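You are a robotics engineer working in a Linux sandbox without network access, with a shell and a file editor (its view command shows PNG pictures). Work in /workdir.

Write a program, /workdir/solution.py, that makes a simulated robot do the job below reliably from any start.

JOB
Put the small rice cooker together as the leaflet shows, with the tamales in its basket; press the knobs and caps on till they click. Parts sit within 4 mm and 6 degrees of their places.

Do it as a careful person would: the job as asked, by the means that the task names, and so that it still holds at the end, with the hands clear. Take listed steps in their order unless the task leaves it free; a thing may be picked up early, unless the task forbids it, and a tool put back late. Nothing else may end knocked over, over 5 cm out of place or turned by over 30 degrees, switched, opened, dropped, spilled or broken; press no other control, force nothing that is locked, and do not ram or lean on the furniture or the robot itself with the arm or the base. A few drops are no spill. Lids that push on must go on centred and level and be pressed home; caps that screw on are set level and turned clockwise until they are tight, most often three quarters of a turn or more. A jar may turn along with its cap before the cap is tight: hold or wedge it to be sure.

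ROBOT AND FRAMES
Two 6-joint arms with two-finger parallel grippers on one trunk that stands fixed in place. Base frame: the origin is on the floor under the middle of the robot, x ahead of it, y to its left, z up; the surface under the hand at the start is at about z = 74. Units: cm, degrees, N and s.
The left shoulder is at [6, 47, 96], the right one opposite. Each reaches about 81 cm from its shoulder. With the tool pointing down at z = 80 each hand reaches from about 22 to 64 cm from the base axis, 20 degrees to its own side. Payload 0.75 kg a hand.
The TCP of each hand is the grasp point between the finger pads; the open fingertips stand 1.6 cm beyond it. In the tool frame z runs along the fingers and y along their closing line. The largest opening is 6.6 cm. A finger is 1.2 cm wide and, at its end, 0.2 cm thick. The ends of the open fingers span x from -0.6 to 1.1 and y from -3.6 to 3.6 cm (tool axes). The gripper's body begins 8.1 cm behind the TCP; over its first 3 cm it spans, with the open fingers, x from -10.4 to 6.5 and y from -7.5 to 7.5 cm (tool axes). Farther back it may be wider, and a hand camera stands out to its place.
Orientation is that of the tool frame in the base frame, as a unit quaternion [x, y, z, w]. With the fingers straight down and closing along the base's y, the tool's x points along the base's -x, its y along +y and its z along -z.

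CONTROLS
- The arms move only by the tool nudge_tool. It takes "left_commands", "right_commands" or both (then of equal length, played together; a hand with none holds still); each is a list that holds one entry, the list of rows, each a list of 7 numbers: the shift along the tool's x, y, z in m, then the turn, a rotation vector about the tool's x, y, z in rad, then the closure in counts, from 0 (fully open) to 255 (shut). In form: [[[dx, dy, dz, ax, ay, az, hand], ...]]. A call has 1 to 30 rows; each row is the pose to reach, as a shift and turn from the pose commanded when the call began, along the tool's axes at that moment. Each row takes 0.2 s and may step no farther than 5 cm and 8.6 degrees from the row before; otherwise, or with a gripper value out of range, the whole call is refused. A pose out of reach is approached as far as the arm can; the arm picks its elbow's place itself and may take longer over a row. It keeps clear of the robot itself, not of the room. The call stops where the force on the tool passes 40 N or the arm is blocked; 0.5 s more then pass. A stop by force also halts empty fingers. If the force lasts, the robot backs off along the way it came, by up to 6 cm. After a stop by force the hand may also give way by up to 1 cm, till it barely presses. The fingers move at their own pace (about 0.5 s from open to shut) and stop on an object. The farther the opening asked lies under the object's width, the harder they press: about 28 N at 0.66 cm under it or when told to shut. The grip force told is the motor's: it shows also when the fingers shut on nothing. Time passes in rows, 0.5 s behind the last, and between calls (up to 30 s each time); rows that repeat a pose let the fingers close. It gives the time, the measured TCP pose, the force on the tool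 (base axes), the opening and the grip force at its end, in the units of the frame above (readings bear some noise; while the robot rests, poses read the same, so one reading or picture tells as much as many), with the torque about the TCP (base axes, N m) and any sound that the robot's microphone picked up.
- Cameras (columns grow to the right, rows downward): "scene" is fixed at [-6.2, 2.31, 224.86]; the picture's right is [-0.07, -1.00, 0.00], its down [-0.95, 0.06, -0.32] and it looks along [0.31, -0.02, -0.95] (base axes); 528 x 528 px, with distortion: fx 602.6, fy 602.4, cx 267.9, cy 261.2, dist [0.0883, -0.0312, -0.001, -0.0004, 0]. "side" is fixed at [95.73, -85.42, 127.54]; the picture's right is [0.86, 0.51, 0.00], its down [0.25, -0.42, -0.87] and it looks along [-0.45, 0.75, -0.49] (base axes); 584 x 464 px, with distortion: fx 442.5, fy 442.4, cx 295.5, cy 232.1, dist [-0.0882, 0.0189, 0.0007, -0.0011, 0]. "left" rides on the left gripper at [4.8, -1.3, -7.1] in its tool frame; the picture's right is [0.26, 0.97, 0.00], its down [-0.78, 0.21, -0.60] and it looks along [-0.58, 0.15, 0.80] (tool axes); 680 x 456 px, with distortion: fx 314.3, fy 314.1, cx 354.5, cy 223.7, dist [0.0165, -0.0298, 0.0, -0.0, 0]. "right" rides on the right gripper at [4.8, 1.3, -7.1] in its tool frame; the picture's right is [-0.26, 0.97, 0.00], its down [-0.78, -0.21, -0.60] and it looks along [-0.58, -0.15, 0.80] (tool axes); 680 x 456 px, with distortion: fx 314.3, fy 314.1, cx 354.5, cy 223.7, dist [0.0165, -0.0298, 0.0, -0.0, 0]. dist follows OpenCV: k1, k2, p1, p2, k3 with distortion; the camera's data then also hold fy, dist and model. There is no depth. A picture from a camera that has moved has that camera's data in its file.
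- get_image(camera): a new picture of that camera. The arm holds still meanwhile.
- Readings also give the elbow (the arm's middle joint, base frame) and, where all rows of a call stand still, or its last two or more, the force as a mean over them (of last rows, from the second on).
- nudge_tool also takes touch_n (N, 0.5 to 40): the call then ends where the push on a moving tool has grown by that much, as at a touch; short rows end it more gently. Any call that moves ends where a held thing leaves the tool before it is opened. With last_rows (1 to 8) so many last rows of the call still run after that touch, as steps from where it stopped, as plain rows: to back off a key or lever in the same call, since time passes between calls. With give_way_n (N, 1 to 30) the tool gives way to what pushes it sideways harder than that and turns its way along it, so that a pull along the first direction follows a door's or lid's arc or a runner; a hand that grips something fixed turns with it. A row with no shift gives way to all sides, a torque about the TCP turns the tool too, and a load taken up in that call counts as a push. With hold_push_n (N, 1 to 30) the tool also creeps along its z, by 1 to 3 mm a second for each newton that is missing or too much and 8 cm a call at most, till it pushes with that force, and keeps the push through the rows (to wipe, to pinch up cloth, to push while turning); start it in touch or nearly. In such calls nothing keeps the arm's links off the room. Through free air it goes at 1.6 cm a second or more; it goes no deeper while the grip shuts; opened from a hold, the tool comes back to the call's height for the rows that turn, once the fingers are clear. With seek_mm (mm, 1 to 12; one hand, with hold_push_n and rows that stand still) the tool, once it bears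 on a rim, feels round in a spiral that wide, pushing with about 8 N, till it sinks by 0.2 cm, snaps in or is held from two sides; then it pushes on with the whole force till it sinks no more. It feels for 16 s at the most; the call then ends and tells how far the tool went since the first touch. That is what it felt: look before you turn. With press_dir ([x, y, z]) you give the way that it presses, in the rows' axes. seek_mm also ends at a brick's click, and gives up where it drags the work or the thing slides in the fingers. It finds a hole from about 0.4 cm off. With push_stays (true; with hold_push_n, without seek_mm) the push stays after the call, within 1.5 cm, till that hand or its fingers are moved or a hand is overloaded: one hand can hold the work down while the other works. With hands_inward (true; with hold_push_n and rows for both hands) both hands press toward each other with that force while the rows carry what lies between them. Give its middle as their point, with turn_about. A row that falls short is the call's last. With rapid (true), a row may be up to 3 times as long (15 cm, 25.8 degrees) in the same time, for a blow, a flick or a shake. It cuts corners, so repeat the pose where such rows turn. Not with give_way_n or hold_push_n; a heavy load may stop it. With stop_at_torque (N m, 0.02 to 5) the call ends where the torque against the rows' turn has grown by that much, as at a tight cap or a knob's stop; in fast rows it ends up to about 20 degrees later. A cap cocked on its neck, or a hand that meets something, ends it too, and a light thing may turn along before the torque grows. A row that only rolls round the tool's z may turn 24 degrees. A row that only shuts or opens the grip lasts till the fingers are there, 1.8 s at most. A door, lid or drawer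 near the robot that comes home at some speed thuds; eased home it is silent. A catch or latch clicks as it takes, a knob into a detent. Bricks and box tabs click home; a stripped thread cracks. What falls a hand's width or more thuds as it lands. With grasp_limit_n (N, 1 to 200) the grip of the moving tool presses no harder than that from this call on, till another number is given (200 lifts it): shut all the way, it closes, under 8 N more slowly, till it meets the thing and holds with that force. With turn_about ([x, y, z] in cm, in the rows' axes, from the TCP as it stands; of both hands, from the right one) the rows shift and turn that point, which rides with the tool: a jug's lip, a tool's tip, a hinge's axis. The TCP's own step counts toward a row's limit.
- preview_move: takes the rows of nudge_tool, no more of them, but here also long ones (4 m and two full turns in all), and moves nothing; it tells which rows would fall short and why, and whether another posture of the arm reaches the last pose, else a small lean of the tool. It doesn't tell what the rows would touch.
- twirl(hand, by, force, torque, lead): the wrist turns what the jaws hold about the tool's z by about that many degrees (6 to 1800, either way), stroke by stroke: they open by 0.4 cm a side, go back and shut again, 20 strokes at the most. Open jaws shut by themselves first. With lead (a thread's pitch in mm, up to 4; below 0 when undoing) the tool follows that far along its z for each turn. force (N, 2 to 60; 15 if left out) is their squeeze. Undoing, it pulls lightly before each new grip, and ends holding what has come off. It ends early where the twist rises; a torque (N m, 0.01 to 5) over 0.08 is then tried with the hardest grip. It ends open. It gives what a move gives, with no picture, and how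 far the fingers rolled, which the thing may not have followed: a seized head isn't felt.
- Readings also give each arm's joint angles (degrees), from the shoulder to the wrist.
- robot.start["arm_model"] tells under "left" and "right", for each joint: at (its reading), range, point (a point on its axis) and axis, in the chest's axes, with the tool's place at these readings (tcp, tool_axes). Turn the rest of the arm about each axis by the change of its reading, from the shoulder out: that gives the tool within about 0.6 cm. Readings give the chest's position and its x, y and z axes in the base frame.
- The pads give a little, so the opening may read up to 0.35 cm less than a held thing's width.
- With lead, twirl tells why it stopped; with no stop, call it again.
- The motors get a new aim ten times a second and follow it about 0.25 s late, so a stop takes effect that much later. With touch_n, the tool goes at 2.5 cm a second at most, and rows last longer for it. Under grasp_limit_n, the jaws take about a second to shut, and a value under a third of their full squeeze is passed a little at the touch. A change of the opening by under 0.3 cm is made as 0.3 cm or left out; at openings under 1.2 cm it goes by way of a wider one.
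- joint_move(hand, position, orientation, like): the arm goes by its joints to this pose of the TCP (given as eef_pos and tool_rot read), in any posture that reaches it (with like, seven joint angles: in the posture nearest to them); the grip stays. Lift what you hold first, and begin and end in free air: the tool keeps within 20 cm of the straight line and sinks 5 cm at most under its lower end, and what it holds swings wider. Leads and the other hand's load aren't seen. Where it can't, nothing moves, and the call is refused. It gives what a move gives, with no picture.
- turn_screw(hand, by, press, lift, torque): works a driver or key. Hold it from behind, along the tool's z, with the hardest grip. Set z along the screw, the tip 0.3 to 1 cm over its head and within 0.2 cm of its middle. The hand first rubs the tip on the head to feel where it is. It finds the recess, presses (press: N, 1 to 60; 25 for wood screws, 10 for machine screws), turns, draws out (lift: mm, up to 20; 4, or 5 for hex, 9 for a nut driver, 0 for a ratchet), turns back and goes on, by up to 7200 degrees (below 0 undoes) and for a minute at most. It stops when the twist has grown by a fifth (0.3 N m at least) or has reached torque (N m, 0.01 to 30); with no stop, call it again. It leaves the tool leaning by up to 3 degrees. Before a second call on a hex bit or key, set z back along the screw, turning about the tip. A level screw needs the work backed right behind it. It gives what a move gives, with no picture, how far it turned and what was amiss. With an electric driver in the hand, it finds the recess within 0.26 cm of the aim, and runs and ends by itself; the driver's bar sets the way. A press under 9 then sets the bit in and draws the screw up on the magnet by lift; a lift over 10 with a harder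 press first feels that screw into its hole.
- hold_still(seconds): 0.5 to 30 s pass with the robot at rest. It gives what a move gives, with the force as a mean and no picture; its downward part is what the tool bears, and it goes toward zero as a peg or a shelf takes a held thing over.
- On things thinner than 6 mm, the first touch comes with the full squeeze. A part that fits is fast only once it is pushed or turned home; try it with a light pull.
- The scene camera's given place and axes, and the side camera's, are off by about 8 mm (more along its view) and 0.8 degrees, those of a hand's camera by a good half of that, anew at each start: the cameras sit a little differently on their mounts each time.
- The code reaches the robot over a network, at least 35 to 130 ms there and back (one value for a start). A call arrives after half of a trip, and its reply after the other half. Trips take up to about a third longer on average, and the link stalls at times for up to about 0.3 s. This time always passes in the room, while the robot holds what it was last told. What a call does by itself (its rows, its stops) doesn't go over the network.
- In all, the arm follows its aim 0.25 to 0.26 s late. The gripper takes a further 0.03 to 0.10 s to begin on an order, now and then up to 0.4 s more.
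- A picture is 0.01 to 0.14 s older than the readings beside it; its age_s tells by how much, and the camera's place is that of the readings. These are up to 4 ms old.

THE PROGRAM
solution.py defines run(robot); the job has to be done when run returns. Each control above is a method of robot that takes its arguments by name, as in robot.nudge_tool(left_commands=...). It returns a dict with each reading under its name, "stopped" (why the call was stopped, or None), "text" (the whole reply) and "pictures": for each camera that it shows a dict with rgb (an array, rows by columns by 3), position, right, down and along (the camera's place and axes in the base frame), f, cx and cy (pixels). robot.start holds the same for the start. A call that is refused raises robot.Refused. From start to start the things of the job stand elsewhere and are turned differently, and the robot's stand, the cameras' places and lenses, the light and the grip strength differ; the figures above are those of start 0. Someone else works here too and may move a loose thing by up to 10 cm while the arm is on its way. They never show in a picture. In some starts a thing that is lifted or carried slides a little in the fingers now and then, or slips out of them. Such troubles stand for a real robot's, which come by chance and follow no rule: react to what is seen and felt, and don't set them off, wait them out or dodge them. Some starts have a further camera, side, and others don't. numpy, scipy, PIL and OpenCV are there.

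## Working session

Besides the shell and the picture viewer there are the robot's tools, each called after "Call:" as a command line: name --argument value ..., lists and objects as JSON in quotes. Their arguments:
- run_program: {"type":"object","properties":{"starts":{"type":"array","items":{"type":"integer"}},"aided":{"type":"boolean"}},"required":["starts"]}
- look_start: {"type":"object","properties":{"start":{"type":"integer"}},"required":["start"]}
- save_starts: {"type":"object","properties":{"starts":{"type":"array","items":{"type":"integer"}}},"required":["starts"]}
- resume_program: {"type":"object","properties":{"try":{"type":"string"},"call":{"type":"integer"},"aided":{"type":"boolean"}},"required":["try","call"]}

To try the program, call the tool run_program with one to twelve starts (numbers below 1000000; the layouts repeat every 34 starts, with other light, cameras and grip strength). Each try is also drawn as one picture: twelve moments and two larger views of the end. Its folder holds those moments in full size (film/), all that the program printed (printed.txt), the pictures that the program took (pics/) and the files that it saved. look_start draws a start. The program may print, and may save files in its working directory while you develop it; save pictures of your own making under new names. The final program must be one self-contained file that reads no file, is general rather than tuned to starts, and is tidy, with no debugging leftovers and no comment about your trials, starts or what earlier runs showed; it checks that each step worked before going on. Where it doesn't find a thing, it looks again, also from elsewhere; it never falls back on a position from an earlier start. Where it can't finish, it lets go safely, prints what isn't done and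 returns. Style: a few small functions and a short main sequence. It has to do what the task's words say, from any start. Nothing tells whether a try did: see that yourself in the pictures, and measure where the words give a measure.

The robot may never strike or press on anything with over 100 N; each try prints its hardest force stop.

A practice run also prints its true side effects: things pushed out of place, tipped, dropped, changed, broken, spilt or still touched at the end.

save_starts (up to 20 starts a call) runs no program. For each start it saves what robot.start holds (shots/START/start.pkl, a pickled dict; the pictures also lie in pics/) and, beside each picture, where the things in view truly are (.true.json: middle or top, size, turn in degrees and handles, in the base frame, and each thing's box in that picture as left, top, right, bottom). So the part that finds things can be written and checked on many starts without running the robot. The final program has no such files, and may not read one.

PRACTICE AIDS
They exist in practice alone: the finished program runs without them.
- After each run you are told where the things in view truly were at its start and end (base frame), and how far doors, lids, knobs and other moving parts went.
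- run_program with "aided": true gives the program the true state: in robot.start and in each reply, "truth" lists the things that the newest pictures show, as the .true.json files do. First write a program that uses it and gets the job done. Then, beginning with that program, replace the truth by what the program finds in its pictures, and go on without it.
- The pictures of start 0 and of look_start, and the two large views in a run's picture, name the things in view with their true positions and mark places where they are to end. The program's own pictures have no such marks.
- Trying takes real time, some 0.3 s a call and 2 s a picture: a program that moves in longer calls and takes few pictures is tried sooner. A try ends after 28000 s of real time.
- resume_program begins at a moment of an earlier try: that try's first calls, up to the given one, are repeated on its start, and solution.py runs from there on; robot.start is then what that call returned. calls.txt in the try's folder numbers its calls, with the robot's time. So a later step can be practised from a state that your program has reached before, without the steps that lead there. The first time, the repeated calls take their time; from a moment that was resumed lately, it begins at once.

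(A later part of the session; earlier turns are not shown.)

```bash
cd /workdir; cat src/a_geometry.py src/b_shapes.py src/c_vision.py
```

```text
"""Assembles the small rice cooker. Units are cm, degrees and N; poses are 4 x 4 matrices."""
import functools
import itertools
from collections import namedtuple

import cv2
import numpy as np
from scipy.spatial import cKDTree
from scipy.spatial.transform import Rotation

# ---------------------------------------------------------------- geometry

EX, EY, EZ = np.eye(3)
TABLE = 74.0


class Trouble(Exception):
    """A step did not work out."""


def unit(v):
    return v / np.maximum(np.linalg.norm(v, axis=-1, keepdims=True), 1e-9)


def frame(position=(0, 0, 0), rotation=np.eye(3)):
    pose = np.zeros(np.broadcast_shapes(np.shape(position)[:-1], np.shape(rotation)[:-2]) + (4, 4))
    pose[..., :3, :3], pose[..., :3, 3], pose[..., 3, 3] = rotation, position, 1
    return pose


def inv(pose):
    return np.linalg.inv(pose)


def apply(pose, points):
    """The points in the pose's parent frame; a stack of poses gives a stack of results."""
    origin = pose[:3, 3] if pose.ndim == 2 else pose[..., None, :3, 3]
    return np.asarray(points, float) @ np.swapaxes(pose[..., :3, :3], -1, -2) + origin


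def turn(axis, degrees):
    """Rotation matrices about a unit axis."""
    a = np.radians(degrees)[..., None, None]
    cross = np.cross(np.eye(3), axis)
    return np.eye(3) + np.sin(a) * cross + (1 - np.cos(a)) * (cross @ cross)


def upright(position, yaw=0.0):
    return frame(position, turn(EZ, yaw))


def angle(a, b):
    return np.degrees(np.arccos(np.clip(np.sum(unit(a) * unit(b), -1), -1, 1)))


def heading(v):
    return np.degrees(np.arctan2(v[..., 1], v[..., 0]))


def wrap(degrees, period=360):
    return (degrees + period / 2) % period - period / 2


def shifted(pose, by):
    return frame(pose[..., :3, 3] + by, pose[..., :3, :3])


def twisted(pose, twist):
    """The pose after a shift and a turn (rad) about its own origin, both in its parent's axes."""
    return frame(pose[:3, 3] + twist[:3], Rotation.from_rotvec(twist[3:]).as_matrix() @ pose[:3, :3])


def twist_between(a, b):
    return np.r_[b[:3, 3] - a[:3, 3], Rotation.from_matrix(b[:3, :3] @ a[:3, :3].T).as_rotvec()]


def spread(position, degrees):
    """Standard deviations of a twist, from numbers or triples."""
    return np.r_[np.broadcast_to(position, 3), np.radians(np.broadcast_to(degrees, 3))]
# ---------------------------------------------------------------- shapes

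class Shape:
    """A union of tubes and boxes, with samples along the edges that a camera can see."""

    def __init__(self):
        self.tubes, self.boxes, self.edges = [], [], np.zeros((0, 12))

    def edge(self, points, tangents, normals, rounding, swing=45, crease=0.5):
        """Edge samples: the surface normal swings by +-swing about `normals`, round `points`."""
        columns = np.broadcast_arrays(points, tangents, normals, [rounding, np.radians(swing), crease])
        self.edges = np.vstack([self.edges, np.hstack(columns)])
        return self

    def line(self, a, b, count, normal, rounding=0.0, swing=0, crease=1):
        return self.edge(np.linspace(a, b, count + 2)[1:-1], unit(np.subtract(b, a)), normal, rounding, swing, crease)

    def rim(self, radius, z, out, up, rounding=0.08, at=(0, 0), crease=0.5):
        radial = turn(EZ, np.arange(0, 360, 12 if radius < 3 else 4)) @ EX
        points = radial * (radius - out * rounding) + [*at, z - up * rounding]
        return self.edge(points, np.cross(EZ, radial), unit(out * radial + up * EZ), rounding,
                         45 if out and up else 90, crease)

    def tube(self, radius, z0, z1, bore=0, at=(0, 0), rounding=0.08, rims=True):
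        self.tubes.append((*at, z0, z1, radius, bore, 0.06 + 0.3 * rounding))
        self.line((*at, z0), (*at, z1), int(np.clip(3 * (z1 - z0), 1, 14)), EX, radius, 180, 0)
        if rims:
            self.rim(radius, z0, 1, -1, rounding, at).rim(radius, z1, 1, 1, rounding, at)
        if rims and bore:
            self.rim(bore, z1, -1, 1, rounding, at)
        return self

    def box(self, centre, half, rounding):
        self.boxes.append((*centre, *half, 0.06 + 0.45 * rounding))
        core = np.array(half) - rounding
        for i, along in enumerate(np.eye(3)):
            u, v = np.roll(along, 1), np.roll(along, 2)
            for side in (u + v, u - v, v - u, -u - v):
                self.line(centre + (side - along) * core, centre + (side + along) * core, min(int(4 * half[i]) + 1, 14),
                          unit(side), rounding, 45, 0.3 * (rounding < 0.5))
        return self

    def outline(self, eye):
        """Points, tangents, outward normals and weights of the edges that face the eye."""
        p, t, m = self.edges[:, :3], self.edges[:, 3:6], self.edges[:, 6:9]
        rounding, swing, crease = self.edges[:, 9:].T
        sight = eye - p
        sight -= np.sum(sight * t, 1)[:, None] * t
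        sine = np.minimum(rounding / (np.linalg.norm(sight, axis=1) + 1e-6), 1)[:, None]
        sight = unit(sight)
        aside = np.sqrt(1 - sine ** 2) * np.cross(t, sight)
        normals = np.array([sine * sight + aside, sine * sight - aside, m])
        weight = 1.0 * (np.sum(normals * m, 2) >= np.cos(swing))
        weight[2] = crease * (np.sum(sight * m, 1) > np.sin(swing))
        k, i = np.nonzero(weight)
        return p[i] + rounding[i, None] * normals[k, i], t[i], normals[k, i], weight[k, i]

    def hides(self, points, eye):
        """Which of the points this shape hides from the eye."""
        ray = eye - points
        ray[np.abs(ray) < 1e-9] = 1e-9
        hidden = np.zeros(len(points), bool)
        for x, y, z0, z1, radius, bore, slack in self.tubes:
            span = np.sort((np.array([[z0 + slack], [z1 - slack]]) - points[:, 2]) / ray[:, 2], 0).clip(0, 1)
            start, way = points[:, :2] - (x, y), ray[:, :2]
            nearest = np.clip(-np.sum(start * way, 1) / np.sum(way * way, 1), *span)
            r = np.linalg.norm(start + np.array([nearest, *span])[..., None] * way, axis=2)
            hidden |= (span[1] > span[0]) & (r[0] < radius - slack) & (r[1:].max(0) > bore + slack * (bore > 0))
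        for box in np.array(self.boxes):
            half = box[3:6] - box[6]
            span = np.sort([(box[:3] - half - points) / ray, (box[:3] + half - points) / ray], 0)
            hidden |= span[0].max(1).clip(0) < span[1].min(1).clip(None, 1)
        return hidden

    def hulls(self):
        """The corner points of each convex piece."""
        ring, corners = turn(EZ, np.arange(0, 360, 20)) @ EX, np.array(list(itertools.product((-1, 1), repeat=3)))
        return ([np.vstack([ring * radius + [x, y, z] for z in (z0, z1)]) for x, y, z0, z1, radius, *_ in self.tubes]
                + [box[:3] + corners * box[3:6] for box in np.array(self.boxes)])

    def corners(self):
        return np.vstack(self.hulls())

    def distance(self, points):
        """Signed distance of the points from the shape; narrow bores count as filled."""
        best = np.full(len(points), np.inf)
        gaps = [np.abs(points - box[:3]) - box[3:6] for box in np.array(self.boxes)]
        for x, y, z0, z1, radius, bore, _ in self.tubes:
            r = np.hypot(points[:, 0] - x, points[:, 1] - y)
            across = np.maximum(r - radius, bore - r) if bore > 3 else r - radius
            gaps.append(np.c_[across, np.maximum(z0 - points[:, 2], points[:, 2] - z1)])
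        for gap in gaps:
            best = np.minimum(best, np.linalg.norm(gap.clip(0), axis=1) + gap.max(1).clip(None, 0))
        return best


def body_shape():
    """Origin under the axis; x to the right as seen from the console, y to the back."""
    shape = Shape().tube(9.2, 1.7, 11.5, 7.72, rims=False).tube(8.87, 0, 3.3, rims=False)
    shape.rim(9.2, 11.5, 1, 1, 0.02, crease=0.2).rim(7.72, 11.5, -1, 1, 0.05, crease=0).rim(7.72, 11.27, 1, 1, 0.01)
    shape.rim(9.2, 1.7, 1, -1, 0.3).rim(8.87, 0, 1, -1, 0.05).box((0, -10.5, 2.02), (5.0, 4.5, 2.02), 0.6)
    for x in (-2.6, 2.6):
        shape.tube(0.4, 4.0, 4.9, at=(x, -12.9), rounding=0.05)
    return shape.tube(2.37, 7.3, 8.4, 1.87, (-9.3, -8.4), 0.06).tube(2.07, 7.3, 8.4, 1.57, (9.3, -8.4), 0.06)


def pot_shape():
    return Shape().tube(7.5, 0, 9.4, 7.3, rims=False).rim(7.5, 0, 1, -1, 0.2).rim(7.4, 9.4, 0, 1, 0.1)


def basket_shape():
    shape = Shape().tube(8.37, 0.74, 5.0, 8.12, rims=False).tube(8.2, 0.6, 1.2, rims=False)
    for y, half in ((2.12, 4.95), (-2.12, 4.95), (6.36, 3.5), (-6.36, 3.5)):
        shape.box((0, y, 1.435), (half, 0.18, 0.235), 0.02)
    return shape.rim(8.37, 0.74, 1, -1).rim(8.245, 5.0, 0, 1, 0.125)


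def outer_lid_shape():
    shape = Shape().tube(8.95, 0, 2.4, rounding=0.15).tube(1.7, 2.4, 4.0, 0.9)
    return shape.tube(1.0, 2.4, 3.6, 0.57, (5.5, 0)).rim(0.5, 2.4, -1, 1, 0.02, (-5.5, 0), 1)


def paddle_shape():
    shape = Shape().tube(0.9, 0, 10.2)
    shape.boxes += [(0, 0, 13.3, 2.4, 0.3, 1.9, 0.15), (0, 0, 13.3, 1.3, 0.3, 3.55, 0.15)]
    radial = turn(EY, np.arange(-150, 151, 7.5)) @ EZ
    outward = unit(radial / [2.6, 1, 3.7])
    for face in (EY, -EY):
        shape.edge(radial * [2.55, 0, 3.65] + 13.3 * EZ + 0.25 * face, np.cross(EY, outward), unit(outward + face), 0.05)
    return shape


def leaflet_shape():
    shape, corners = Shape(), np.array([(0, -21.1, 0), (0, 21.1, 0), (0, 21.1, 30), (0, -21.1, 30)])
    shape.boxes.append((0.3, 0, 15, 0.3, 21.1, 15, 0.15))
    for a, b in zip(corners, np.roll(corners, 1, 0)):
        shape.line(a, b, 30, unit(a + b - 30 * EZ), 0.01, 90, 0)
    return shape


def finger_edges(opening):
    """The sharp edges of both fingers in the tool frame."""
    shape, tip, heel = Shape(), (0.88, 0, 1.64), (-0.12, 0, 1.64)
    for side in (1, -1):
        for a, b, count in ((tip, heel, 6), (heel, (-2.12, 0.55, -4), 20), ((0.88, 0.2, 1.64), (1.72, 1.97, -2.5), 20)):
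            a, b = (np.add(p, opening / 2 * EY) * [1, side, 1] for p in (a, b))
            shape.line(a, b, count, unit([4.8, 0, -7.1] - a))
    return shape


def finger_hulls(opening):
    """Corner points of the convex pieces of both fingers in the tool frame."""
    blade = [(x, y, 1.64) for x in (-0.12, 0.88) for y in (0, 0.2)]
    blade += [(1.95, 0.5, -3.6), (1.9, 2.35, -3.3), (-2.55, 0.65, -5.2), (-2.55, 2.5, -5.2)]
    knuckle = [(x, y, z) for y in (0.55, 2.5) for x, z in ((1.9, -3.4), (2.4, -4.2), (2.45, -5), (1.9, -5.6), (-2.5, -5.2))]
    return [np.add(piece, opening / 2 * EY) * [1, side, 1] for side in (1, -1) for piece in (blade, knuckle)]


SHAPES = {
    "body": body_shape(), "pot": pot_shape(), "basket": basket_shape(), "outer lid": outer_lid_shape(),
    "inner lid": Shape().tube(8.42, 0.72, 0.98, rounding=0.05).tube(0.8, 1.0, 4.2).tube(0.53, 4.2, 5.2),
    "drip cup": Shape().tube(2.29, 3.18, 4.8, 1.65).tube(1.68, 0, 3.18),
    "paddle holder": Shape().tube(1.99, 4.45, 6.1, 1.13).tube(1.42, 0, 4.45),
    "float valve": Shape().tube(0.79, 1.22, 2.7).tube(0.4, 0, 1.22, rounding=0.04),
    "lid knob": Shape().tube(1.9, 0, 1.79).rim(1.05, 2.2, 1, 1, 0.02),
    "vent cap": Shape().tube(1.45, 0, 1.7, rounding=0.12),
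    "timer knob": Shape().tube(1.35, 0, 1.8, rounding=0.12),
    "button cap": Shape().tube(1.05, 0, 1.6, rounding=0.12),
    "tamale": Shape().box((0, 0, 1.14), (4.0, 1.39, 1.14), 0.74),
    "paddle": paddle_shape(), "leaflet": leaflet_shape(),
    "paddle socket": Shape().tube(1.5, 0, 3.45, 0.92), "valve socket": Shape().tube(1.02, 0, 1.0, 0.45),
}
# ---------------------------------------------------------------- pictures

GAMMA = 2.2
WOOD = (188, 154, 114)


def table_grid(cell, low=(22, -68), high=(84, 68)):
    x, y = np.meshgrid(np.arange(low[0], high[0], cell), np.arange(low[1], high[1], cell))
    return np.dstack([x, y, np.full_like(x, TABLE + 0.2, float)])


def sample(image, pixels):
    flat = np.float32(pixels).reshape(len(pixels), -1, 2)
    values = cv2.remap(image, flat, None, cv2.INTER_LINEAR, borderMode=cv2.BORDER_REPLICATE)
    return values.reshape(pixels.shape[:-1] + image.shape[2:])


def camera_pose(picture):
    axes = np.array([picture["right"], picture["down"], picture["along"]], float).T
    return frame(picture["position"], Rotation.from_matrix(axes).as_matrix())


class View:
    """One picture, with the camera that took it."""

    def __init__(self, picture, camera):
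        self.rgb, self.camera, self.pose = picture["rgb"], camera, camera.pose
        self.focal = np.array([picture["f"], picture.get("fy", picture["f"])])
        self.centre = np.array([picture["cx"], picture["cy"]])
        self.dist = np.array(picture.get("dist", np.zeros(5)), float)
        self.free = np.ones(self.rgb.shape[:2], np.uint8)
        self.layers = [self.slopes(0.7, 1), self.slopes(2.5, 2.5)]

    def slopes(self, blur, boost):
        """Slopes in linear light, and the gain that evens them out between dark and bright places."""
        tone = cv2.GaussianBlur(np.float32(self.rgb / 255) ** GAMMA, (0, 0), blur)
        level = cv2.blur(tone.mean(2), (3, 3)) ** (1 / GAMMA) + 0.02
        gain = boost * 40 / (level + 0.2) / (GAMMA * level ** (GAMMA - 1))
        return [cv2.Sobel(tone, cv2.CV_32F, *order, scale=1 / 8) for order in ((1, 0), (0, 1))] + [gain]

    def without(self, hulls, margin):
        """The picture's free part less the convex hulls of these point sets."""
        covered = np.zeros_like(self.free)
        for points in hulls:
            if np.all((points - self.pose[:3, 3]) @ self.pose[:3, 2] > -1):
                cv2.fillConvexPoly(covered, cv2.convexHull(np.int32(self.project(points).clip(-3000, 3000))), 1)
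        return self.free * (1 - cv2.dilate(covered, np.ones((2 * margin + 1,) * 2, np.uint8)))

    def cover(self, centres, radii):
        """Takes the balls out of the picture's free part."""
        offsets = centres - self.pose[:3, 3]
        depth, distance = offsets @ self.pose[:3, 2], np.linalg.norm(offsets, axis=1)
        ahead = depth > 0.5 * distance
        sizes = (self.focal[0] * radii * distance)[ahead] / depth[ahead] ** 2 + 3
        for pixel, size in zip(self.project(centres[ahead]), sizes):
            cv2.circle(self.free, np.int32(pixel), int(size), 0, -1)

    def fineness(self, thing):
        """How much wider than usual the thing's edges scatter in this picture, because it is near."""
        nearest = np.linalg.norm(apply(thing.pose, thing.shape.corners) - self.pose[:3, 3], axis=1).min()
        return float(np.clip(self.focal[0] / nearest / 22, 1, 2))

    def colours(self):
        """Lightness, redness and blueness of each pixel, as log ratios to those of the wooden table."""
        pixels = self.project(table_grid(1.5).reshape(-1, 3))
        seen = np.float32(sample(self.rgb, np.vstack([pixels[self.shows(pixels)], self.centre])))
        seen = seen[(seen[:, 2] < 0.78 * seen[:, 0]) & (seen[:, 0] > seen[:, 1]) & (seen[:, 0] > 60)]
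        log = np.log((self.rgb + np.float32(8)) / (np.median(np.vstack([seen, WOOD]), 0) + 8))
        return np.float32(np.dstack([log.mean(2), log[..., 0] - log[..., 1], log[..., 2] - log[..., 1]]))

    def project(self, points):
        local = (points - self.pose[:3, 3]) @ self.pose[:3, :3]
        xy = local[..., :2] / np.maximum(local[..., 2:], 0.05)
        x, y = xy[..., :1], xy[..., 1:]
        k1, k2, p1, p2, k3 = self.dist
        r2 = np.minimum(x * x + y * y, 2.2)
        xy = xy * (1 + r2 * (k1 + r2 * (k2 + r2 * k3)) + 2 * p1 * y + 2 * p2 * x) + r2 * [p2, p1]
        return xy * self.focal + self.centre

    def shows(self, pixels):
        size = np.array(self.free.shape[::-1])
        cell = np.clip(pixels, 0, size - 1).astype(int)
        return np.all((pixels > 2) & (pixels < size - 3), -1) & (self.free[cell[..., 1], cell[..., 0]] > 0)

    def edginess(self, pixels, normals, coarse=False):
        """Strength (0..1) of an edge across the normals at pixels (samples, places, 2), and the raw slope."""
        gx, gy, gain = (sample(layer, pixels) for layer in self.layers[int(coarse)])
        nx, ny = normals[:, None, :1], normals[:, None, 1:]
        across = np.linalg.norm(gx * nx + gy * ny, axis=2)
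        excess = ((across - 1.5 * np.linalg.norm(gy * nx - gx * ny, axis=2)) * gain - 0.15).clip(0)
        return excess / (excess + 1.2), across

    def outline(self, thing, others):
        """Points, pixels, outward pixel normals and weights of the thing's visible edges."""
        eye, pose = self.pose[:3, 3], thing.pose
        points, tangents, normals, weight = thing.shape.outline(apply(inv(pose), eye))
        points, ahead, outward = (apply(pose, points + 0.02 * d) for d in (0, tangents, normals))
        pixels = self.project(points)
        keep = self.shows(pixels)
        for other in [thing] + [other for other in others if other is not thing]:
            if keep.any():
                local = inv(other.pose)
                keep[keep] = ~other.shape.hides(apply(local, points[keep]), apply(local, eye))
        points, pixels = points[keep], pixels[keep]
        across = unit(self.project(ahead[keep]) - pixels)[:, ::-1] * [1, -1]
        across *= np.where(np.sum(across * (self.project(outward[keep]) - pixels), 1) < 0, -1, 1)[:, None]
        return points, pixels, across, weight[keep]

    def peaks(self, pixels, normals, reach):
        """Offsets and strengths of the picture's edges along each normal."""
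        steps = np.arange(-np.ceil(reach) - 1, np.ceil(reach) + 2)
        strength, slope = self.edginess(pixels[:, None] + steps[:, None] * normals[:, None], normals)
        before, here, after = slope[:, :-2], slope[:, 1:-1], slope[:, 2:]
        peak = (here > before) & (here >= after)
        offsets = steps[1:-1] + peak * 0.5 * (after - before) / np.maximum(2 * here - before - after, 1e-6)
        return offsets, strength[:, 1:-1] * peak

    def support(self, thing, others, reach=1.5):
        """The share of the thing's visible outline that lies on edges, and how much outline there is."""
        _, pixels, normals, weight = self.outline(thing, others)
        if len(pixels) < 4:
            return 0.0, 0.0
        reach *= self.fineness(thing)
        offsets, strength = self.peaks(pixels, normals, reach)
        return weight @ (strength * (np.abs(offsets) < reach)).max(1) / weight.sum(), weight.sum()

    def best_shift(self, pixels, normals, weight, reach):
        """The shift in pixels that lays an outline best on the picture's edges."""
        pick = np.linspace(0, len(pixels) - 1, min(len(pixels), 200)).astype(int)
        steps = np.linspace(-reach, reach, 51)
        shifts = np.stack(np.meshgrid(steps, steps), -1).reshape(-1, 2)
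        places = pixels[pick, None] + shifts
        strength = np.where(self.shows(places), self.edginess(places, normals[pick], reach > 25)[0], 0.15)
        score = cv2.GaussianBlur((weight[pick] @ strength).reshape(51, 51), (0, 0), 1.0).ravel()
        return shifts[np.argmax(score * (1 - 0.15 * np.sum(shifts ** 2, 1) / reach ** 2))]
```

```bash
cd /workdir; cat src/d_belief.py src/e_arm.py
```

```text
# ---------------------------------------------------------------- what is where, and how surely

class Node:
    """A pose relative to a parent node, or to the base frame."""

    def __init__(self, local, parent=None):
        self.local, self.parent = local, parent

    @property
    def pose(self):
        return self.parent.pose @ self.local if self.parent else self.local

    def motions(self):
        """The twists, in the parent's axes, that go with the node's six unknowns."""
        return np.eye(6)

    def correct(self, step):
        self.local = twisted(self.local, step)


class Thing(Node):
    def __init__(self, name, local, parent=None, shape=None):
        super().__init__(local, parent)
        self.name, self.shape = name, shape or SHAPES[name]


class Belief:
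    """A Kalman filter over nodes, fed by fitting outlines to the edges in pictures."""

    def __init__(self):
        self.slots, self.cov = {}, np.zeros((0, 0))

    def doubt(self, node, deviations, keep=0.0):
        """Makes the node as uncertain as told; `keep` is the share of the old error that stays."""
        if node not in self.slots:
            self.slots[node] = slice(len(self.cov), len(self.cov) + 6)
            self.cov = np.pad(self.cov, (0, 6))
        slot = self.slots[node]
        self.cov[slot] *= keep
        self.cov[:, slot] *= keep
        self.cov[slot, slot] += np.diag(np.square(deviations))
        return node

    def save(self):
        return self.cov.copy(), [(node, dict(vars(node))) for node in self.slots]

    def restore(self, saved):
        self.cov = saved[0].copy()
        for node, state in saved[1]:
            vars(node).update(state)

    def correct(self, step):
        for node, slot in self.slots.items():
            node.correct(step[slot])

    def jacobian(self, node):
        """How the node twists about the base frame's origin for each unknown."""
        result = np.zeros((6, len(self.cov)))
        while node:
            if node in self.slots:
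                own = np.kron(np.eye(2), node.parent.pose[:3, :3] if node.parent else np.eye(3)) @ node.motions()
                own[:3] += np.cross(node.pose[:3, 3], own[3:].T).T
                result[:, self.slots[node]] = own
            node = node.parent
        return result

    def pixel_jacobian(self, view, thing, points, normals):
        """How far the thing's points move along the pixel normals for each unknown."""
        pixels = view.project(points)
        slope = np.stack([np.sum((view.project(points + 0.01 * d) - pixels) * normals, 1) for d in np.eye(3)], 1) / 0.01
        return np.hstack([slope, np.cross(points, slope)]) @ (self.jacobian(thing) - self.jacobian(view.camera))

    def update(self, jacobian, residual, deviations):
        spreads = jacobian @ self.cov @ jacobian.T + np.diag(np.square(deviations))
        gain = np.linalg.solve(spreads, jacobian @ self.cov).T
        self.correct(gain @ residual)
        self.cov = self.cov - gain @ spreads @ gain.T

    def follow(self, views):
        for view in views:
            if view.camera in self.slots:
                view.pose = view.camera.pose

    def lock(self, view, thing, others):
        """Looks for the thing as widely as it is uncertain, and moves the belief there."""
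        self.follow([view])
        points, pixels, normals, weight = view.outline(thing, others)
        if len(points) > 15:
            jacobian = self.pixel_jacobian(view, thing, np.tile(points.mean(0), (2, 1)), np.eye(2))
            reach = min(3 * np.linalg.eigvalsh(jacobian @ self.cov @ jacobian.T).max() ** 0.5, 110)
            if reach > 6:
                self.update(jacobian, view.best_shift(pixels, normals, weight, reach), [1 + 0.04 * reach] * 2)
                self.follow([view])

    def fit(self, views, things, others, reaches=(6, 3, 2)):
        """Lays the things' outlines on the edges that lie within reach (pixels) of them."""
        prior = information = np.linalg.inv(self.cov)
        moved = np.zeros(len(prior))
        for reach in reaches:
            self.follow(views)
            rows = []
            for view, thing in itertools.product(views, things):
                points, pixels, normals, weight = view.outline(thing, others)
                if len(points) > 3:
                    rows.append((self.pixel_jacobian(view, thing, points, normals), weight / (1 + weight.sum() / 100),
                                 *view.peaks(pixels, normals, reach)))
            if not rows:
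                break
            jacobian, weight, offsets, strength = (np.concatenate(column) for column in zip(*rows))
            step = np.zeros(len(prior))
            for width in reach * np.array([0.5, 0.45, 0.4, 0.35, 0.3, 0.27]):
                likely = strength * np.exp(-0.5 * ((offsets - (jacobian @ step)[:, None]) / width) ** 2)
                total = likely.sum(1) + 1e-9
                trust = weight * total / (total + 0.15) / (2 * width ** 2 + 2)
                information = (jacobian.T * trust) @ jacobian + prior
                pull = jacobian.T @ (trust * (likely * offsets).sum(1) / total) - prior @ moved
                step = np.linalg.solve(information, pull)
            self.correct(step)
            moved += step
        self.cov = np.linalg.inv(information)
        self.follow(views)
# ---------------------------------------------------------------- arms

UPPER_ARM, FOREARM, HAND = 30.59, 30.0, 20.0
JOINT_AXES = (EZ, EY, EY, EZ, EY, EZ)
JOINT_RANGE = np.array([[-170, -85, 12, -171, 12, -171], [170, 81, 162, 171, 124, 171]])
STIFFNESS = np.array([160, 240, 300, 55, 110, 50])  # N m per rad
WIDEST = 6.59
PAD = np.array([0.35, 0, 1.0])


def links(q):
    """The frames of the six joints and of the tool, relative to the shoulder, for stacks of joint angles."""
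    frames = [np.eye(4)]
    for i, (axis, length) in enumerate(zip(JOINT_AXES, (0, 0, UPPER_ARM, FOREARM, 0, 0))):
        frames.append(frames[-1] @ frame(length * EZ, turn(axis, q[..., i])))
    return frames[1:] + [frames[-1] @ frame(HAND * EZ)]


def joint_angles(tool):
    """The elbow-up joint angles for stacks of tool poses relative to the shoulder; NaN beyond reach."""
    wrist = tool[..., :3, 3] - HAND * tool[..., :3, 2]
    span = np.linalg.norm(wrist, axis=-1)
    span = np.where((span < UPPER_ARM + FOREARM) & (span > 5), span, np.nan)
    lift = np.degrees(np.arccos((UPPER_ARM ** 2 + span ** 2 - FOREARM ** 2) / (2 * UPPER_ARM * span)))
    elbow = np.degrees(np.arccos((span ** 2 - UPPER_ARM ** 2 - FOREARM ** 2) / (2 * UPPER_ARM * FOREARM)))
    waist, shoulder = heading(wrist), angle(wrist, EZ) - lift
    hand = turn(EY, -shoulder - elbow) @ turn(EZ, -waist) @ tool[..., :3, :3]
    return np.stack([waist, shoulder, elbow, heading(hand[..., 2]), angle(hand[..., 2], EZ),
                     heading(hand[..., 2, :] * [-1, 1, 1])], -1)


def pointing(azimuth, tilt, roll=0.0):
    """A tool rotation whose fingers lean from straight down toward the azimuth, the camera beneath them."""
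    return turn(EZ, azimuth) @ turn(EY, np.subtract(180, tilt)) @ turn(EZ, roll)


def lead(q, drift):
    """How far the command has to lead each joint against its sag, and its friction in the way it drifts."""
    out = UPPER_ARM * np.sin(np.radians(q[1])) + FOREARM * np.sin(np.radians(q[1] + q[2]))
    sag = np.array([0, 0.044 * out - 0.7, 0.45, 0, 0.3, 0])
    friction = np.array([0.14, 0.023 * out, 0.35, 0.25, 0.25, 0.2])
    return friction * drift - sag


def hand_balls(opening, side):
    """Rows of x, y, z and radius that cover the hand in the tool frame, with some room round its bulky parts."""
    balls = [(5.5, -1.45 * side, -7.8, 1.75), (4.3, -side, -10.2, 2)] + [(0, 0, z, 3.8) for z in (-12.5, -15, -18)]
    balls += [(x, y, -9, 1.8) for x in (-0.7, 0.7) for y in np.linspace(-6.4, 6.4, 7)]
    balls += [(x, y, z, 2.2) for x in (-9, -6.5) for y in (-1, 1) for z in (-11, -13)]
    for finger in (1, -1):
        balls += [(x, finger * (opening / 2 + 1.5), z, 1.25) for x in (-1.4, 1.4) for z in (-4.6, -6.6)]
        for up in (0.1, 0.7, 1.5, 2.4, 3.5, 4.8):
            radius = 0.1 + 0.167 * up
            balls += [(x, finger * (opening / 2 + 0.1 + 0.263 * up), 1.64 - up, radius + 0.04 * up)
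                      for x in (radius - 0.12 - 0.355 * up, 0.88 + 0.204 * up - radius)]
    return np.array(balls)


class Joints(Node):
    """The way from shoulder to tool; its unknowns are the offsets of the joints' readings."""

    def __init__(self, parent):
        self.parent, self.read, self.offsets = parent, np.zeros(6), np.zeros(6)

    @property
    def local(self):
        return links(self.read + self.offsets)[-1]

    def motions(self):
        *joints, tool = links(self.read + self.offsets)
        axes = [joint[:3, :3] @ axis for joint, axis in zip(joints, JOINT_AXES)]
        return np.array([np.r_[np.cross(a, tool[:3, 3] - joint[:3, 3]), a] for joint, a in zip(joints, axes)]).T

    def correct(self, step):
        self.offsets = self.offsets + np.degrees(step)


class Arm:
    """One arm with its hand and camera. Poses are true ones; joint angles are as the motors read them."""

    def __init__(self, robot, belief, name):
        self.robot, self.belief, self.name, self.side = robot, belief, name, 1 if name == "left" else -1
        self.shoulder = frame(np.add(robot.start["chest position"], (6, 47 * self.side, 0)))
        self.base = belief.doubt(Node(self.shoulder), spread(0.9, (0.25, 0.25, 0.01)))
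        self.joints = belief.doubt(Joints(self.base), np.radians([1.2, 1.2, 1.5, 3, 3, 3]))
        self.tool = belief.doubt(Node(np.eye(4), self.joints), spread(0.1, 0.25))
        self.pinch = belief.doubt(Node(frame(PAD), self.tool), spread(0.1, 1))
        self.drift, self.bias, self.grip, self.reply = np.zeros(6), np.zeros(6), 0, robot.start
        self.held, self.grasp, self.clicked = None, None, False
        self.joints.read = joint_angles(inv(self.shoulder) @ self.read_pose())
        mount = inv(self.read_pose()) @ camera_pose(robot.start["pictures"][name])
        self.camera = belief.doubt(Node(mount, self.tool), spread(0.5, 0.3))

    def reading(self, what):
        return self.reply[f"{self.name}_{what}"]

    def read_pose(self):
        return frame(self.reading("eef_pos"), Rotation.from_quat(self.reading("tool_rot")).as_matrix())

    @property
    def q(self):
        return self.joints.read

    def stand(self, q):
        """Takes note of new joint angles; the small error that the arm's model leaves fades as it moves."""
        keep = np.exp(-np.abs(q - self.q) @ [1, 1, 1, 0.4, 0.4, 0.3] / 60)
        self.joints.read = q
        self.tool.local = twisted(np.eye(4), keep * twist_between(np.eye(4), self.tool.local))
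        self.belief.doubt(self.tool, spread(0.1, 0.25) * np.sqrt(1.01 - keep ** 2), keep)

    def solve(self, poses):
        return joint_angles(inv(self.base.pose) @ poses @ inv(self.tool.local)) - self.joints.offsets

    def pose_at(self, q):
        return self.base.pose @ links(q + self.joints.offsets)[-1] @ self.tool.local

    def balls(self, q, opening):
        """Centres and radii of balls that cover the arm, for stacks of joint angles."""
        frames, hand = links(q + self.joints.offsets), hand_balls(opening, self.side)
        shoulder, elbow, wrist, tool = (self.base.pose @ frames[i] for i in (1, 2, 4, 6))
        steps = np.linspace(0, 1, 8)[:, None]
        limbs = [a[..., None, :3, 3] * (1 - steps) + b[..., None, :3, 3] * steps for a, b in ((shoulder, elbow), (elbow, wrist))]
        return np.concatenate([apply(tool @ self.tool.local, hand[:, :3]), *limbs], -2), np.r_[hand[:, 3], [6] * 8, [4.5] * 8]

    def send(self, poses, **options):
        """One call through command poses that are given relative to the present command."""
        rows = [[*(pose[:3, 3] / 100), *Rotation.from_matrix(pose[:3, :3]).as_rotvec(), self.grip] for pose in poses]
        self.reply = self.robot.nudge_tool(**{f"{self.name}_commands": [np.array(rows, float).tolist()]}, **options)
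        self.clicked |= any(sound in str(self.reply.get("heard")) for sound in ("snap", "click"))
        if self.reply.get("heard"):  # DBG
            note("heard", self.reply["heard"])  # DBG
        q = joint_angles(inv(self.shoulder) @ self.read_pose())
        if not np.isnan(q).any():
            self.stand(q)
        if self.reply["stopped"]:
            self.drift, self.bias = np.zeros(6), np.zeros(6)
            raise Trouble(f"the {self.name} arm was stopped: {self.reply['stopped']}")

    def command(self, commands, pace):
        """Moves the command through these joint angles, the first being the present ones."""
        poses = links(evenly(np.array(commands), pace))[-1]
        for first in range(0, len(poses) - 1, 29):
            part = inv(poses[first]) @ poses[first + 1:first + 30]
            self.send([*part, part[-1]])

    def go(self, path, pace=1.0):
        """Goes through the joint angles of the path, leading each joint by its friction."""
        commands = [self.q + lead(self.q, self.drift)]
        for before, q in zip([self.q, *path], path):
            self.drift = np.clip(self.drift + (q - before) / 0.04, -1, 1)
            commands += [before + lead(before, self.drift), q + lead(q, self.drift)]
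        self.command(commands, pace)

    def push(self, force):
        """Bends the soft joints so that the pads press straight down with this force on what bears them."""
        motions = self.joints.motions()
        lever = motions[:3] + np.cross(motions[3:].T, self.joints.local[:3, :3] @ PAD).T
        before, self.bias = self.bias, np.degrees(-force * lever[2] / 100 / STIFFNESS)
        self.command([self.q + before, self.q + self.bias], 0.35)

    def line(self, goal):
        """The joint angles along a straight way to a pose."""
        start = self.tool.pose
        twist = twist_between(start, goal)
        count = int(np.linalg.norm(twist * [1, 1, 1, 15, 15, 15])) + 1
        path = self.solve(np.array([twisted(start, twist * (i + 1) / count) for i in range(count)]))
        if not np.all((path > JOINT_RANGE[0] - 4) & (path < JOINT_RANGE[1] + 3)):
            raise Trouble(f"the {self.name} arm cannot reach there")
        return path

    def move(self, goal, pace=0.35):
        self.go(self.line(goal), pace)

    def lag(self, goal):
        """From where the pads would be at the goal to where they are."""
        return apply(self.tool.pose, PAD) - apply(goal, PAD)

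    def set_fingers(self, opening, **options):
        self.grip = float(np.clip(255 * (1 - opening / WIDEST), 0, 255))
        self.send([np.eye(4)] * 2, **options)

    @property
    def opening(self):
        return self.reading("opening")


def evenly(path, pace):
    """Joint angles along the path, a row apart, with a soft start and end."""
    path = np.concatenate([np.linspace(a, b, 6, endpoint=False) for a, b in zip(path, path[1:])] + [path[-1:]])
    poses = links(path)[-1]
    shift = np.linalg.norm(np.diff(poses[:, :3, 3], axis=0), axis=1)
    swing = Rotation.from_matrix((inv(poses[:-1]) @ poses[1:])[:, :3, :3]).magnitude()
    way = np.r_[0, np.cumsum(np.maximum(shift / 4.0, np.degrees(swing) / 7.5) / pace + 1e-9)]
    speed = np.convolve(np.ones(int(way[-1]) + 1), np.ones(1 if way[-1] < 1 else 3))
    marks = np.r_[0, np.cumsum(speed)] / speed.sum() * way[-1]
    return np.stack([np.interp(marks, way, joint) for joint in path.T], 1)
```

```bash
cd /workdir; cat src/f_find.py src/g_plan.py
```

```text
# ---------------------------------------------------------------- finding things

# mean and deviation of lightness, redness and blueness (see View.colours)
WHITE = (0.40, -0.17, 0.23), (0.22, 0.10, 0.10)
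GREY = (0.17, -0.16, 0.26), (0.20, 0.09, 0.10)
BLACK = (-1.15, -0.13, 0.28), (0.40, 0.15, 0.20)
GREEN = (-0.45, -0.60, -0.32), (0.45, 0.18, 0.18)
BLUE = (-0.20, -0.50, 0.62), (0.45, 0.17, 0.20)
RED = (-0.60, 0.85, 0.00), (0.45, 0.35, 0.25)
ORANGE = (-0.30, 0.45, -0.55), (0.40, 0.20, 0.25)
MAIZE = (0.12, -0.04, -0.17), (0.22, 0.07, 0.08)

# Half length and half width from above, height, and the least turn after which it looks the same (0: round).
Kind = namedtuple("Kind", "colour length width height period")
KINDS = {
    "body": Kind(WHITE, 9.2, 9.2, 11.5, 360), "basket": Kind(GREEN, 8.3, 8.3, 5.0, 180),
    "pot": Kind(BLACK, 7.5, 7.5, 9.4, 0), "outer lid": Kind(WHITE, 8.9, 8.9, 2.4, 360),
    "inner lid": Kind(GREY, 8.4, 8.4, 1.0, 0), "drip cup": Kind(BLUE, 2.3, 2.3, 4.8, 0),
    "vent cap": Kind(GREEN, 1.45, 1.45, 1.7, 0), "button cap": Kind(ORANGE, 1.05, 1.05, 1.6, 0),
    "float valve": Kind(RED, 0.8, 0.8, 2.7, 0), "paddle holder": Kind(BLACK, 2.0, 2.0, 6.1, 0),
    "lid knob": Kind(BLACK, 1.9, 1.9, 2.2, 0), "paddle": Kind(WHITE, 0.9, 0.9, 17.0, 180),
    "timer knob": Kind(GREY, 1.35, 1.35, 1.8, 0), "tamale": Kind(MAIZE, 3.9, 1.3, 2.2, 180),
    "leaflet": Kind(WHITE, 21, 21, 30, 360),
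    "paddle socket": Kind(BLACK, 0.9, 0.9, 3.45, 0), "valve socket": Kind(BLACK, 0.5, 0.5, 1.0, 0),
}
BIG = ("body", "basket", "pot", "outer lid", "inner lid")
FIXTURES = ("leaflet", "paddle socket", "valve socket")
WHOLE_TABLE = (22, -68), (84, 68)

# A way to rest on the table: the pose over the middle of its footprint, that footprint at some heights,
# the turns that have to be tried, and how likely it is.
Stance = namedtuple("Stance", "pose length width heights yaws odds")


def stances(name):
    kind = KINDS[name]
    if name == "leaflet":
        return [Stance(frame(rotation=turn(EY, 28.6)), 0, 0, [10], np.arange(-10, 11, 5), 1.0)]
    heights = np.arange(kind.height - 0.2, 1.5, -3.5) if name.startswith("paddle") else [kind.height - 0.2]
    yaws = np.arange(0, kind.period + 1e-3, 4 if name in BIG else 12)
    standing = Stance(np.eye(4), kind.length, kind.width, heights, yaws, 1.0)
    on_side = frame((-kind.height / 2, 0, kind.width), turn(EY, 90) @ turn(EZ, 90))
    lying = Stance(on_side, kind.height / 2, kind.width, [1.5 * kind.width], np.arange(0, 360, 15), 0.9)
    return [standing] if name in (*BIG, *FIXTURES, "tamale") else [standing, lying]


def oblong(stance):
    return stance.length > stance.width + 1


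def colour_maps(views, masks, colour, grid, heights):
    """For each place of the grid: how much the views see the colour at these heights, and how much they see."""
    sums = 0.0
    for view, mask in zip(views, masks):
        misfit = np.square((view.colours - np.float32(colour[0])) / np.float32(colour[1])).sum(2)
        layers = np.float32(np.dstack([mask * np.exp(-0.5 * misfit), mask]))
        sharpness = np.minimum(view.focal[0] / np.linalg.norm(grid - view.pose[:3, 3], axis=2) / 8, 1) ** 2
        for height in heights:
            pixels = view.project(grid + height * EZ)
            sums += sample(layers, pixels) * (sharpness * view.shows(pixels) / len(heights) / len(views))[..., None]
    return np.float32(sums)


def contrast(maps, stance, yaw, cell, wall):
    """How much more of the colour lies on the footprint than just round it, wherever it is laid."""
    reach = int((max(stance.length, stance.width) + 1.5) / cell)
    x, y = (np.dstack(np.mgrid[-reach:reach + 1, -reach:reach + 1][::-1] * cell) @ turn(EZ, yaw)[:2, :2]).transpose(2, 0, 1)
    outside = np.hypot((np.abs(x) - abs(stance.length - stance.width)).clip(0), y) - stance.width
    inner, outer = (cv2.filter2D(maps, -1, np.float32(zone / zone.sum()))
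                    for zone in ((outside < 0) & (outside > -wall), (outside > 0.3) & (outside < 1.4)))
    return inner[..., 0] / (inner[..., 1] + 0.02) - 0.8 * outer[..., 0] / (outer[..., 1] + 0.005)


def coloured_places(name, stance, views, masks, area):
    """The places whose colours look most like the thing."""
    cell = 0.6 if name in BIG else 0.35
    grid = table_grid(cell, *area)
    maps = colour_maps(views, masks, KINDS[name].colour, grid, stance.heights)
    yaws = np.arange(0, 180, 10 if oblong(stance) else 180)
    scores = np.array([contrast(maps, stance, yaw, cell, 1.5 if name == "body" else 99) for yaw in yaws])
    best = scores.max(0)
    for _ in range(3 if name in BIG else 10):
        spot = np.unravel_index(best.argmax(), best.shape)
        if best[spot] > max(0.03, 0.25 * scores.max()):
            for reverse in (0, 180) if oblong(stance) and stance.odds < 1 else (0,):
                yield upright(grid[spot], yaws[scores[:, spot[0], spot[1]].argmax()] + reverse)
        best[np.linalg.norm(grid - grid[spot], axis=2) < max(3, stance.length)] = 0


class Guess:
    """A thing put on trial at some place, with the views that show that place best."""

    def __init__(self, name, stance, place, views, others):
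        self.stance, self.anchor, self.large = stance, Node(place), name in BIG or name == "leaflet"
        self.thing, middle = Thing(name, stance.pose, self.anchor), place[:3, 3] + EZ * stance.heights[0] / 2
        self.views = sorted((view for view in views if view.shows(view.project(middle))),
                            key=lambda view: np.linalg.norm(view.pose[:3, 3] - middle) / view.focal[0])[:5]
        self.others = [other for other in others if np.linalg.norm(other.pose[:3, 3] - middle) < 25]
        self.score = self.slide(3.5 if self.large else 2.1, 21)

    def slide(self, reach, count):
        """Moves along the table to where the edges fit best, and tells how much speaks for that place."""
        steps = np.linspace(-reach, reach, count)
        slides = np.dstack([*np.meshgrid(steps, steps), np.zeros((count, count))]).reshape(-1, 3)
        score = np.zeros(len(slides))
        for view in self.views:
            points, pixels, normals, weight = (column[::2] for column in view.outline(self.thing, self.others))
            if len(points):
                slopes = np.stack([view.project(points + d) - pixels for d in np.eye(3)], 1)
                coarse = self.large and np.abs(slopes[0]).max() > 5
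                score += weight @ (view.edginess(pixels[:, None] + slides @ slopes, normals, coarse)[0] - 0.2)
        score = cv2.GaussianBlur(score.reshape(count, count), (0, 0), 0.7)
        self.anchor.local = shifted(self.anchor.local, slides[score.argmax()])
        return score.max()

    def settle(self, reaches):
        belief = Belief()
        belief.doubt(self.anchor, spread((0.6, 0.6, 0.2), looseness(self.thing.name) / (1 if len(self.views) > 1 else 3)))
        belief.fit(self.views, [self.thing], self.others, reaches)

    def refine(self):
        self.settle((7, 4) if self.large else (4,))
        place, turns = self.anchor.local, []
        for yaw in [0] if oblong(self.stance) or self.thing.name == "leaflet" else self.stance.yaws:
            self.anchor.local = place @ upright((0, 0, 0), yaw)
            turns.append((self.slide(0, 1) if self.large else self.slide(1, 11), self.anchor.local))
        self.anchor.local = max(turns, key=lambda option: option[0])[1]
        self.settle((5, 3, 2))
        middle = apply(self.thing.pose, [[0, 0, min(KINDS[self.thing.name].height / 2, 3)]])
        apart = all(other.shape.distance(apply(inv(other.pose), middle))[0] > 0 for other in self.others)
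        self.score = apart * self.stance.odds * agreement(self.views, self.thing, self.others)
        return self


def agreement(views, thing, others):
    """The share of the thing's outline that lies on edges, over the views; little outline counts for less."""
    shares, amounts = np.array([view.support(thing, others) for view in views] + [(0, 8)]).T
    return shares @ amounts / amounts.sum()


def looseness(name):
    """How far a thing may tilt (degrees) where it lies on the edge of a mat, and how far it may be turned."""
    return np.array([1, 1, 0]) * min(6, 9 / KINDS[name].length) + [0, 0, 10]


def find(name, views, others, area=WHOLE_TABLE, everywhere=False):
    """The best guess for a thing that is none of the others, and its score. Goes by colour, or tries everywhere."""
    masks = [view.without([apply(other.pose, hull) for other in others for hull in other.shape.hulls()], 2)
             for view in views]
    best, score = None, 0.0
    for stance in stances(name):
        if everywhere:
            spots = table_grid(7 if name in BIG or name == "leaflet" else 4, *area).reshape(-1, 3)
            places = [upright(spot, yaw) for spot in spots for yaw in (stance.yaws if name == "leaflet" else [0])]
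        else:
            places = coloured_places(name, stance, views, masks, area)
        guesses = sorted((Guess(name, stance, place, views, others) for place in places), key=lambda guess: -guess.score)
        for guess in guesses[:4]:
            if guess.views and score < 0.52 and guess.refine().score > score:
                best, score = Thing(name, guess.thing.pose), guess.score
        if score >= 0.52 or everywhere:
            break
    return best, score
# ---------------------------------------------------------------- planning

BACK_OFF = 5.0
ROUND = np.arange(0, 360, 10)

# Where the pads can take a part: points and their azimuths, the width there, and how much wider the fingers let go.
Hold = namedtuple("Hold", "points azimuths width room")
Move = namedtuple("Move", "cost arm grasp target final")


def round_hold(height, radius):
    return Hold(np.tile((0, 0, height), (len(ROUND), 1)), ROUND, 2 * radius, 1.6)


def wall_hold(height, radius, thickness):
    points = turn(EZ, ROUND) @ (radius, 0, height)
    return Hold(np.vstack([points, points]), np.r_[ROUND + 90, ROUND - 90], thickness, 2.2)


HOLDS = {
    "timer knob": round_hold(1.2, 1.35), "button cap": round_hold(1.15, 1.05), "vent cap": round_hold(1.15, 1.45),
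    "lid knob": round_hold(1.15, 1.9), "float valve": round_hold(2.35, 0.79), "drip cup": round_hold(4.35, 2.29),
    "paddle holder": round_hold(5.6, 1.99), "paddle": round_hold(8.0, 0.9), "inner lid": round_hold(2.6, 0.8),
    "outer lid": round_hold(3.55, 1.7), "pot": wall_hold(8.5, 7.4, 0.2), "basket": wall_hold(3.7, 8.245, 0.25),
    "body": wall_hold(9.8, 8.46, 1.48),
    "tamale": Hold(np.array([(x, 0, 1.4) for x in (0, -1, 1, -2, 2) * 2]), np.repeat([0, 180], 5), 2.7, 0.8),
}


def grasps(name):
    """All tool poses, in the part's frame, in which it can be held, and how little each is liked."""
    hold, tilts = HOLDS[name], np.arange(-175, 180, 5)[:, None]
    poses = frame(hold.points, pointing(hold.azimuths, tilts)) @ frame(-PAD)
    costs = np.square((tilts - 20) / 70) + (name == "tamale") * 0.05 * np.square(hold.points[:, 0])
    return poses.reshape(-1, 4, 4), costs.ravel()


def gaps(centres, radii, things, floor=TABLE + 0.4):
    """For stacks of balls: the least distance, up to 3 cm, from the things, the table, the wall and the platform."""
    points, shape = centres.reshape(-1, 3), centres.shape[:-1]
    (x, y, z), radii = points.T, np.broadcast_to(radii, shape).ravel()
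    least = np.minimum(np.min([z - floor, 62.5 - y, np.maximum(x - 20, z - 84)], 0) - radii, 3)
    for thing in things:
        corners, reach = apply(thing.pose, thing.shape.corners), radii[:, None] + 3
        near = np.all((points > corners.min(0) - reach) & (points < corners.max(0) + reach), 1)
        if near.any():
            least[near] = np.minimum(least[near], thing.shape.distance(apply(inv(thing.pose), points[near])) - radii[near])
    return least.reshape(shape).min(-1)


def strain(q):
    """How awkward joint angles are; infinite where they cannot be reached."""
    spare = np.minimum(q - JOINT_RANGE[0], JOINT_RANGE[1] - q)
    cost = np.sum(np.square((1 - spare / (10, 6, 30, 50, 15, 40)).clip(0)), -1)
    return np.where(np.all(spare > 0, -1), cost, np.inf)


def lowest(name, pose):
    return apply(pose, SHAPES[name].corners)[:, 2].min()


def grasp_costs(arm, name, pose, holds, rise, things):
    """For a part at a pose: the cost of each grasp, with room to lift the part and to back off."""
    tools = pose @ holds
    ways = [tools, shifted(tools, rise * EZ), tools @ frame(-2 * EZ), tools @ frame(-BACK_OFF * EZ)]
    cost, least = np.where(tools[:, 2, 2] < -0.2, 0.0, np.inf), np.full(len(tools), 3.0)
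    for way in ways:
        ok = np.isfinite(cost)
        cost[ok] = np.maximum(cost[ok], strain(arm.solve(way[ok])))
    floor = min(lowest(name, pose), TABLE + 0.4)
    for way, part in zip(ways, (pose, shifted(pose, rise * EZ), pose, pose)):
        ok = np.isfinite(cost) & (least > 0.1)
        if ok.any():
            centres, radii = arm.balls(arm.solve(way[ok]), HOLDS[name].width + HOLDS[name].room)
            radii -= 0.2 * (radii < 0.3)
            least[ok] = np.minimum(least[ok], gaps(centres, radii, [*things, Thing(name, part)], floor))
    return np.where(least > 0.1, cost + 2 * np.square((1 - least / 0.7).clip(0)), np.inf)


def best_move(arms, name, holds, first, targets, rise, things):
    """The cheapest way to one of the (pose, cost) targets, given each arm's cost for taking up each grasp."""
    best = Move(np.inf, None, None, None, True)
    for (target, extra), (arm, costs) in itertools.product(sorted(targets, key=lambda t: t[1]), zip(arms, first)):
        ok = np.flatnonzero(costs + extra < best.cost)
        if len(ok):
            total = costs[ok] + extra + grasp_costs(arm, name, target, holds[ok], rise, things)
            if total.min() < best.cost:
                best = Move(total.min(), arm, holds[ok[total.argmin()]], target, True)
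    return best


def plan(arms, part, lift, targets, rise, things, rests):
    """The next move for a part: straight to a target or, where that is awkward, to a rest on the table."""
    (holds, dislike), name = grasps(part.name), part.name
    first = [dislike + grasp_costs(arm, name, part.pose, holds, lift, things) for arm in arms]
    best = best_move(arms, name, holds, first, targets, rise, things)
    if best.cost < 3.0 + min(extra for _, extra in targets):
        return best
    last = [dislike + np.min([extra + grasp_costs(arm, name, target, holds, rise, things) for target, extra in targets], 0)
            for arm in arms]
    for count, rest in enumerate(rests):
        onward = best_move(arms, name, holds, last, [(rest, 2.0)], 2, things).cost
        if onward < best.cost:
            move = best_move(arms, name, holds, first, [(rest, onward)], 2, things)
            best = move._replace(final=False) if move.cost < best.cost else best
        if best.cost < 2.5 + np.min(first) + np.min(last) + 0.01 * count:
            break
    if best.arm is None:
        raise Trouble(f"no arm can take the {name} to its place")
    return best


def route(arm, goal, clearance):
    """Joint angles by which the arm gets to those of the goal clear of everything, or None."""
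    ends = np.array([arm.q, goal])
    poses, room = arm.pose_at(ends), clearance(ends)

    @functools.cache
    def margin(a, b):
        """The least clearance on a leg, leaving out where it is as tight as at the nearby end of the way."""
        q = np.linspace(a, b, int(np.abs(np.subtract(a, b)) @ [1, 1, 0.8, 0.3, 0.4, 0.2] / 1.2) + 2)
        away, free = np.linalg.norm(arm.pose_at(q)[:, None, :3, 3] - poses[:, :3, 3], axis=2), clearance(q)
        return np.where(free > (room - 0.2 + 0.15 * away).min(1), 3, free).min()

    stops = []
    for pose in poses:
        inward = unit((arm.shoulder[:3, 3] - pose[:3, 3]) * [1, 1, 0])
        q = arm.solve(shifted(pose, np.array([up * EZ + back * inward for up in (3, 7, 12, 18, 25) for back in (0, 5, 12)])))
        stops.append([()] + [(tuple(stop),) for stop in q[np.isfinite(strain(q))]])
    ways = [(tuple(arm.q), *a, *b, tuple(goal)) for a, b in itertools.product(*stops)]
    ways.sort(key=lambda way: np.linalg.norm(np.diff(way, axis=0), axis=1).sum() + 8 * len(way))
    for least, way in itertools.product((1.8, 1.0, 0.3), ways):
        if all(margin(*way[i:][:2]) > least for i in (0, -2, len(way) // 2 - 1)):
            return np.array(way[1:])
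```

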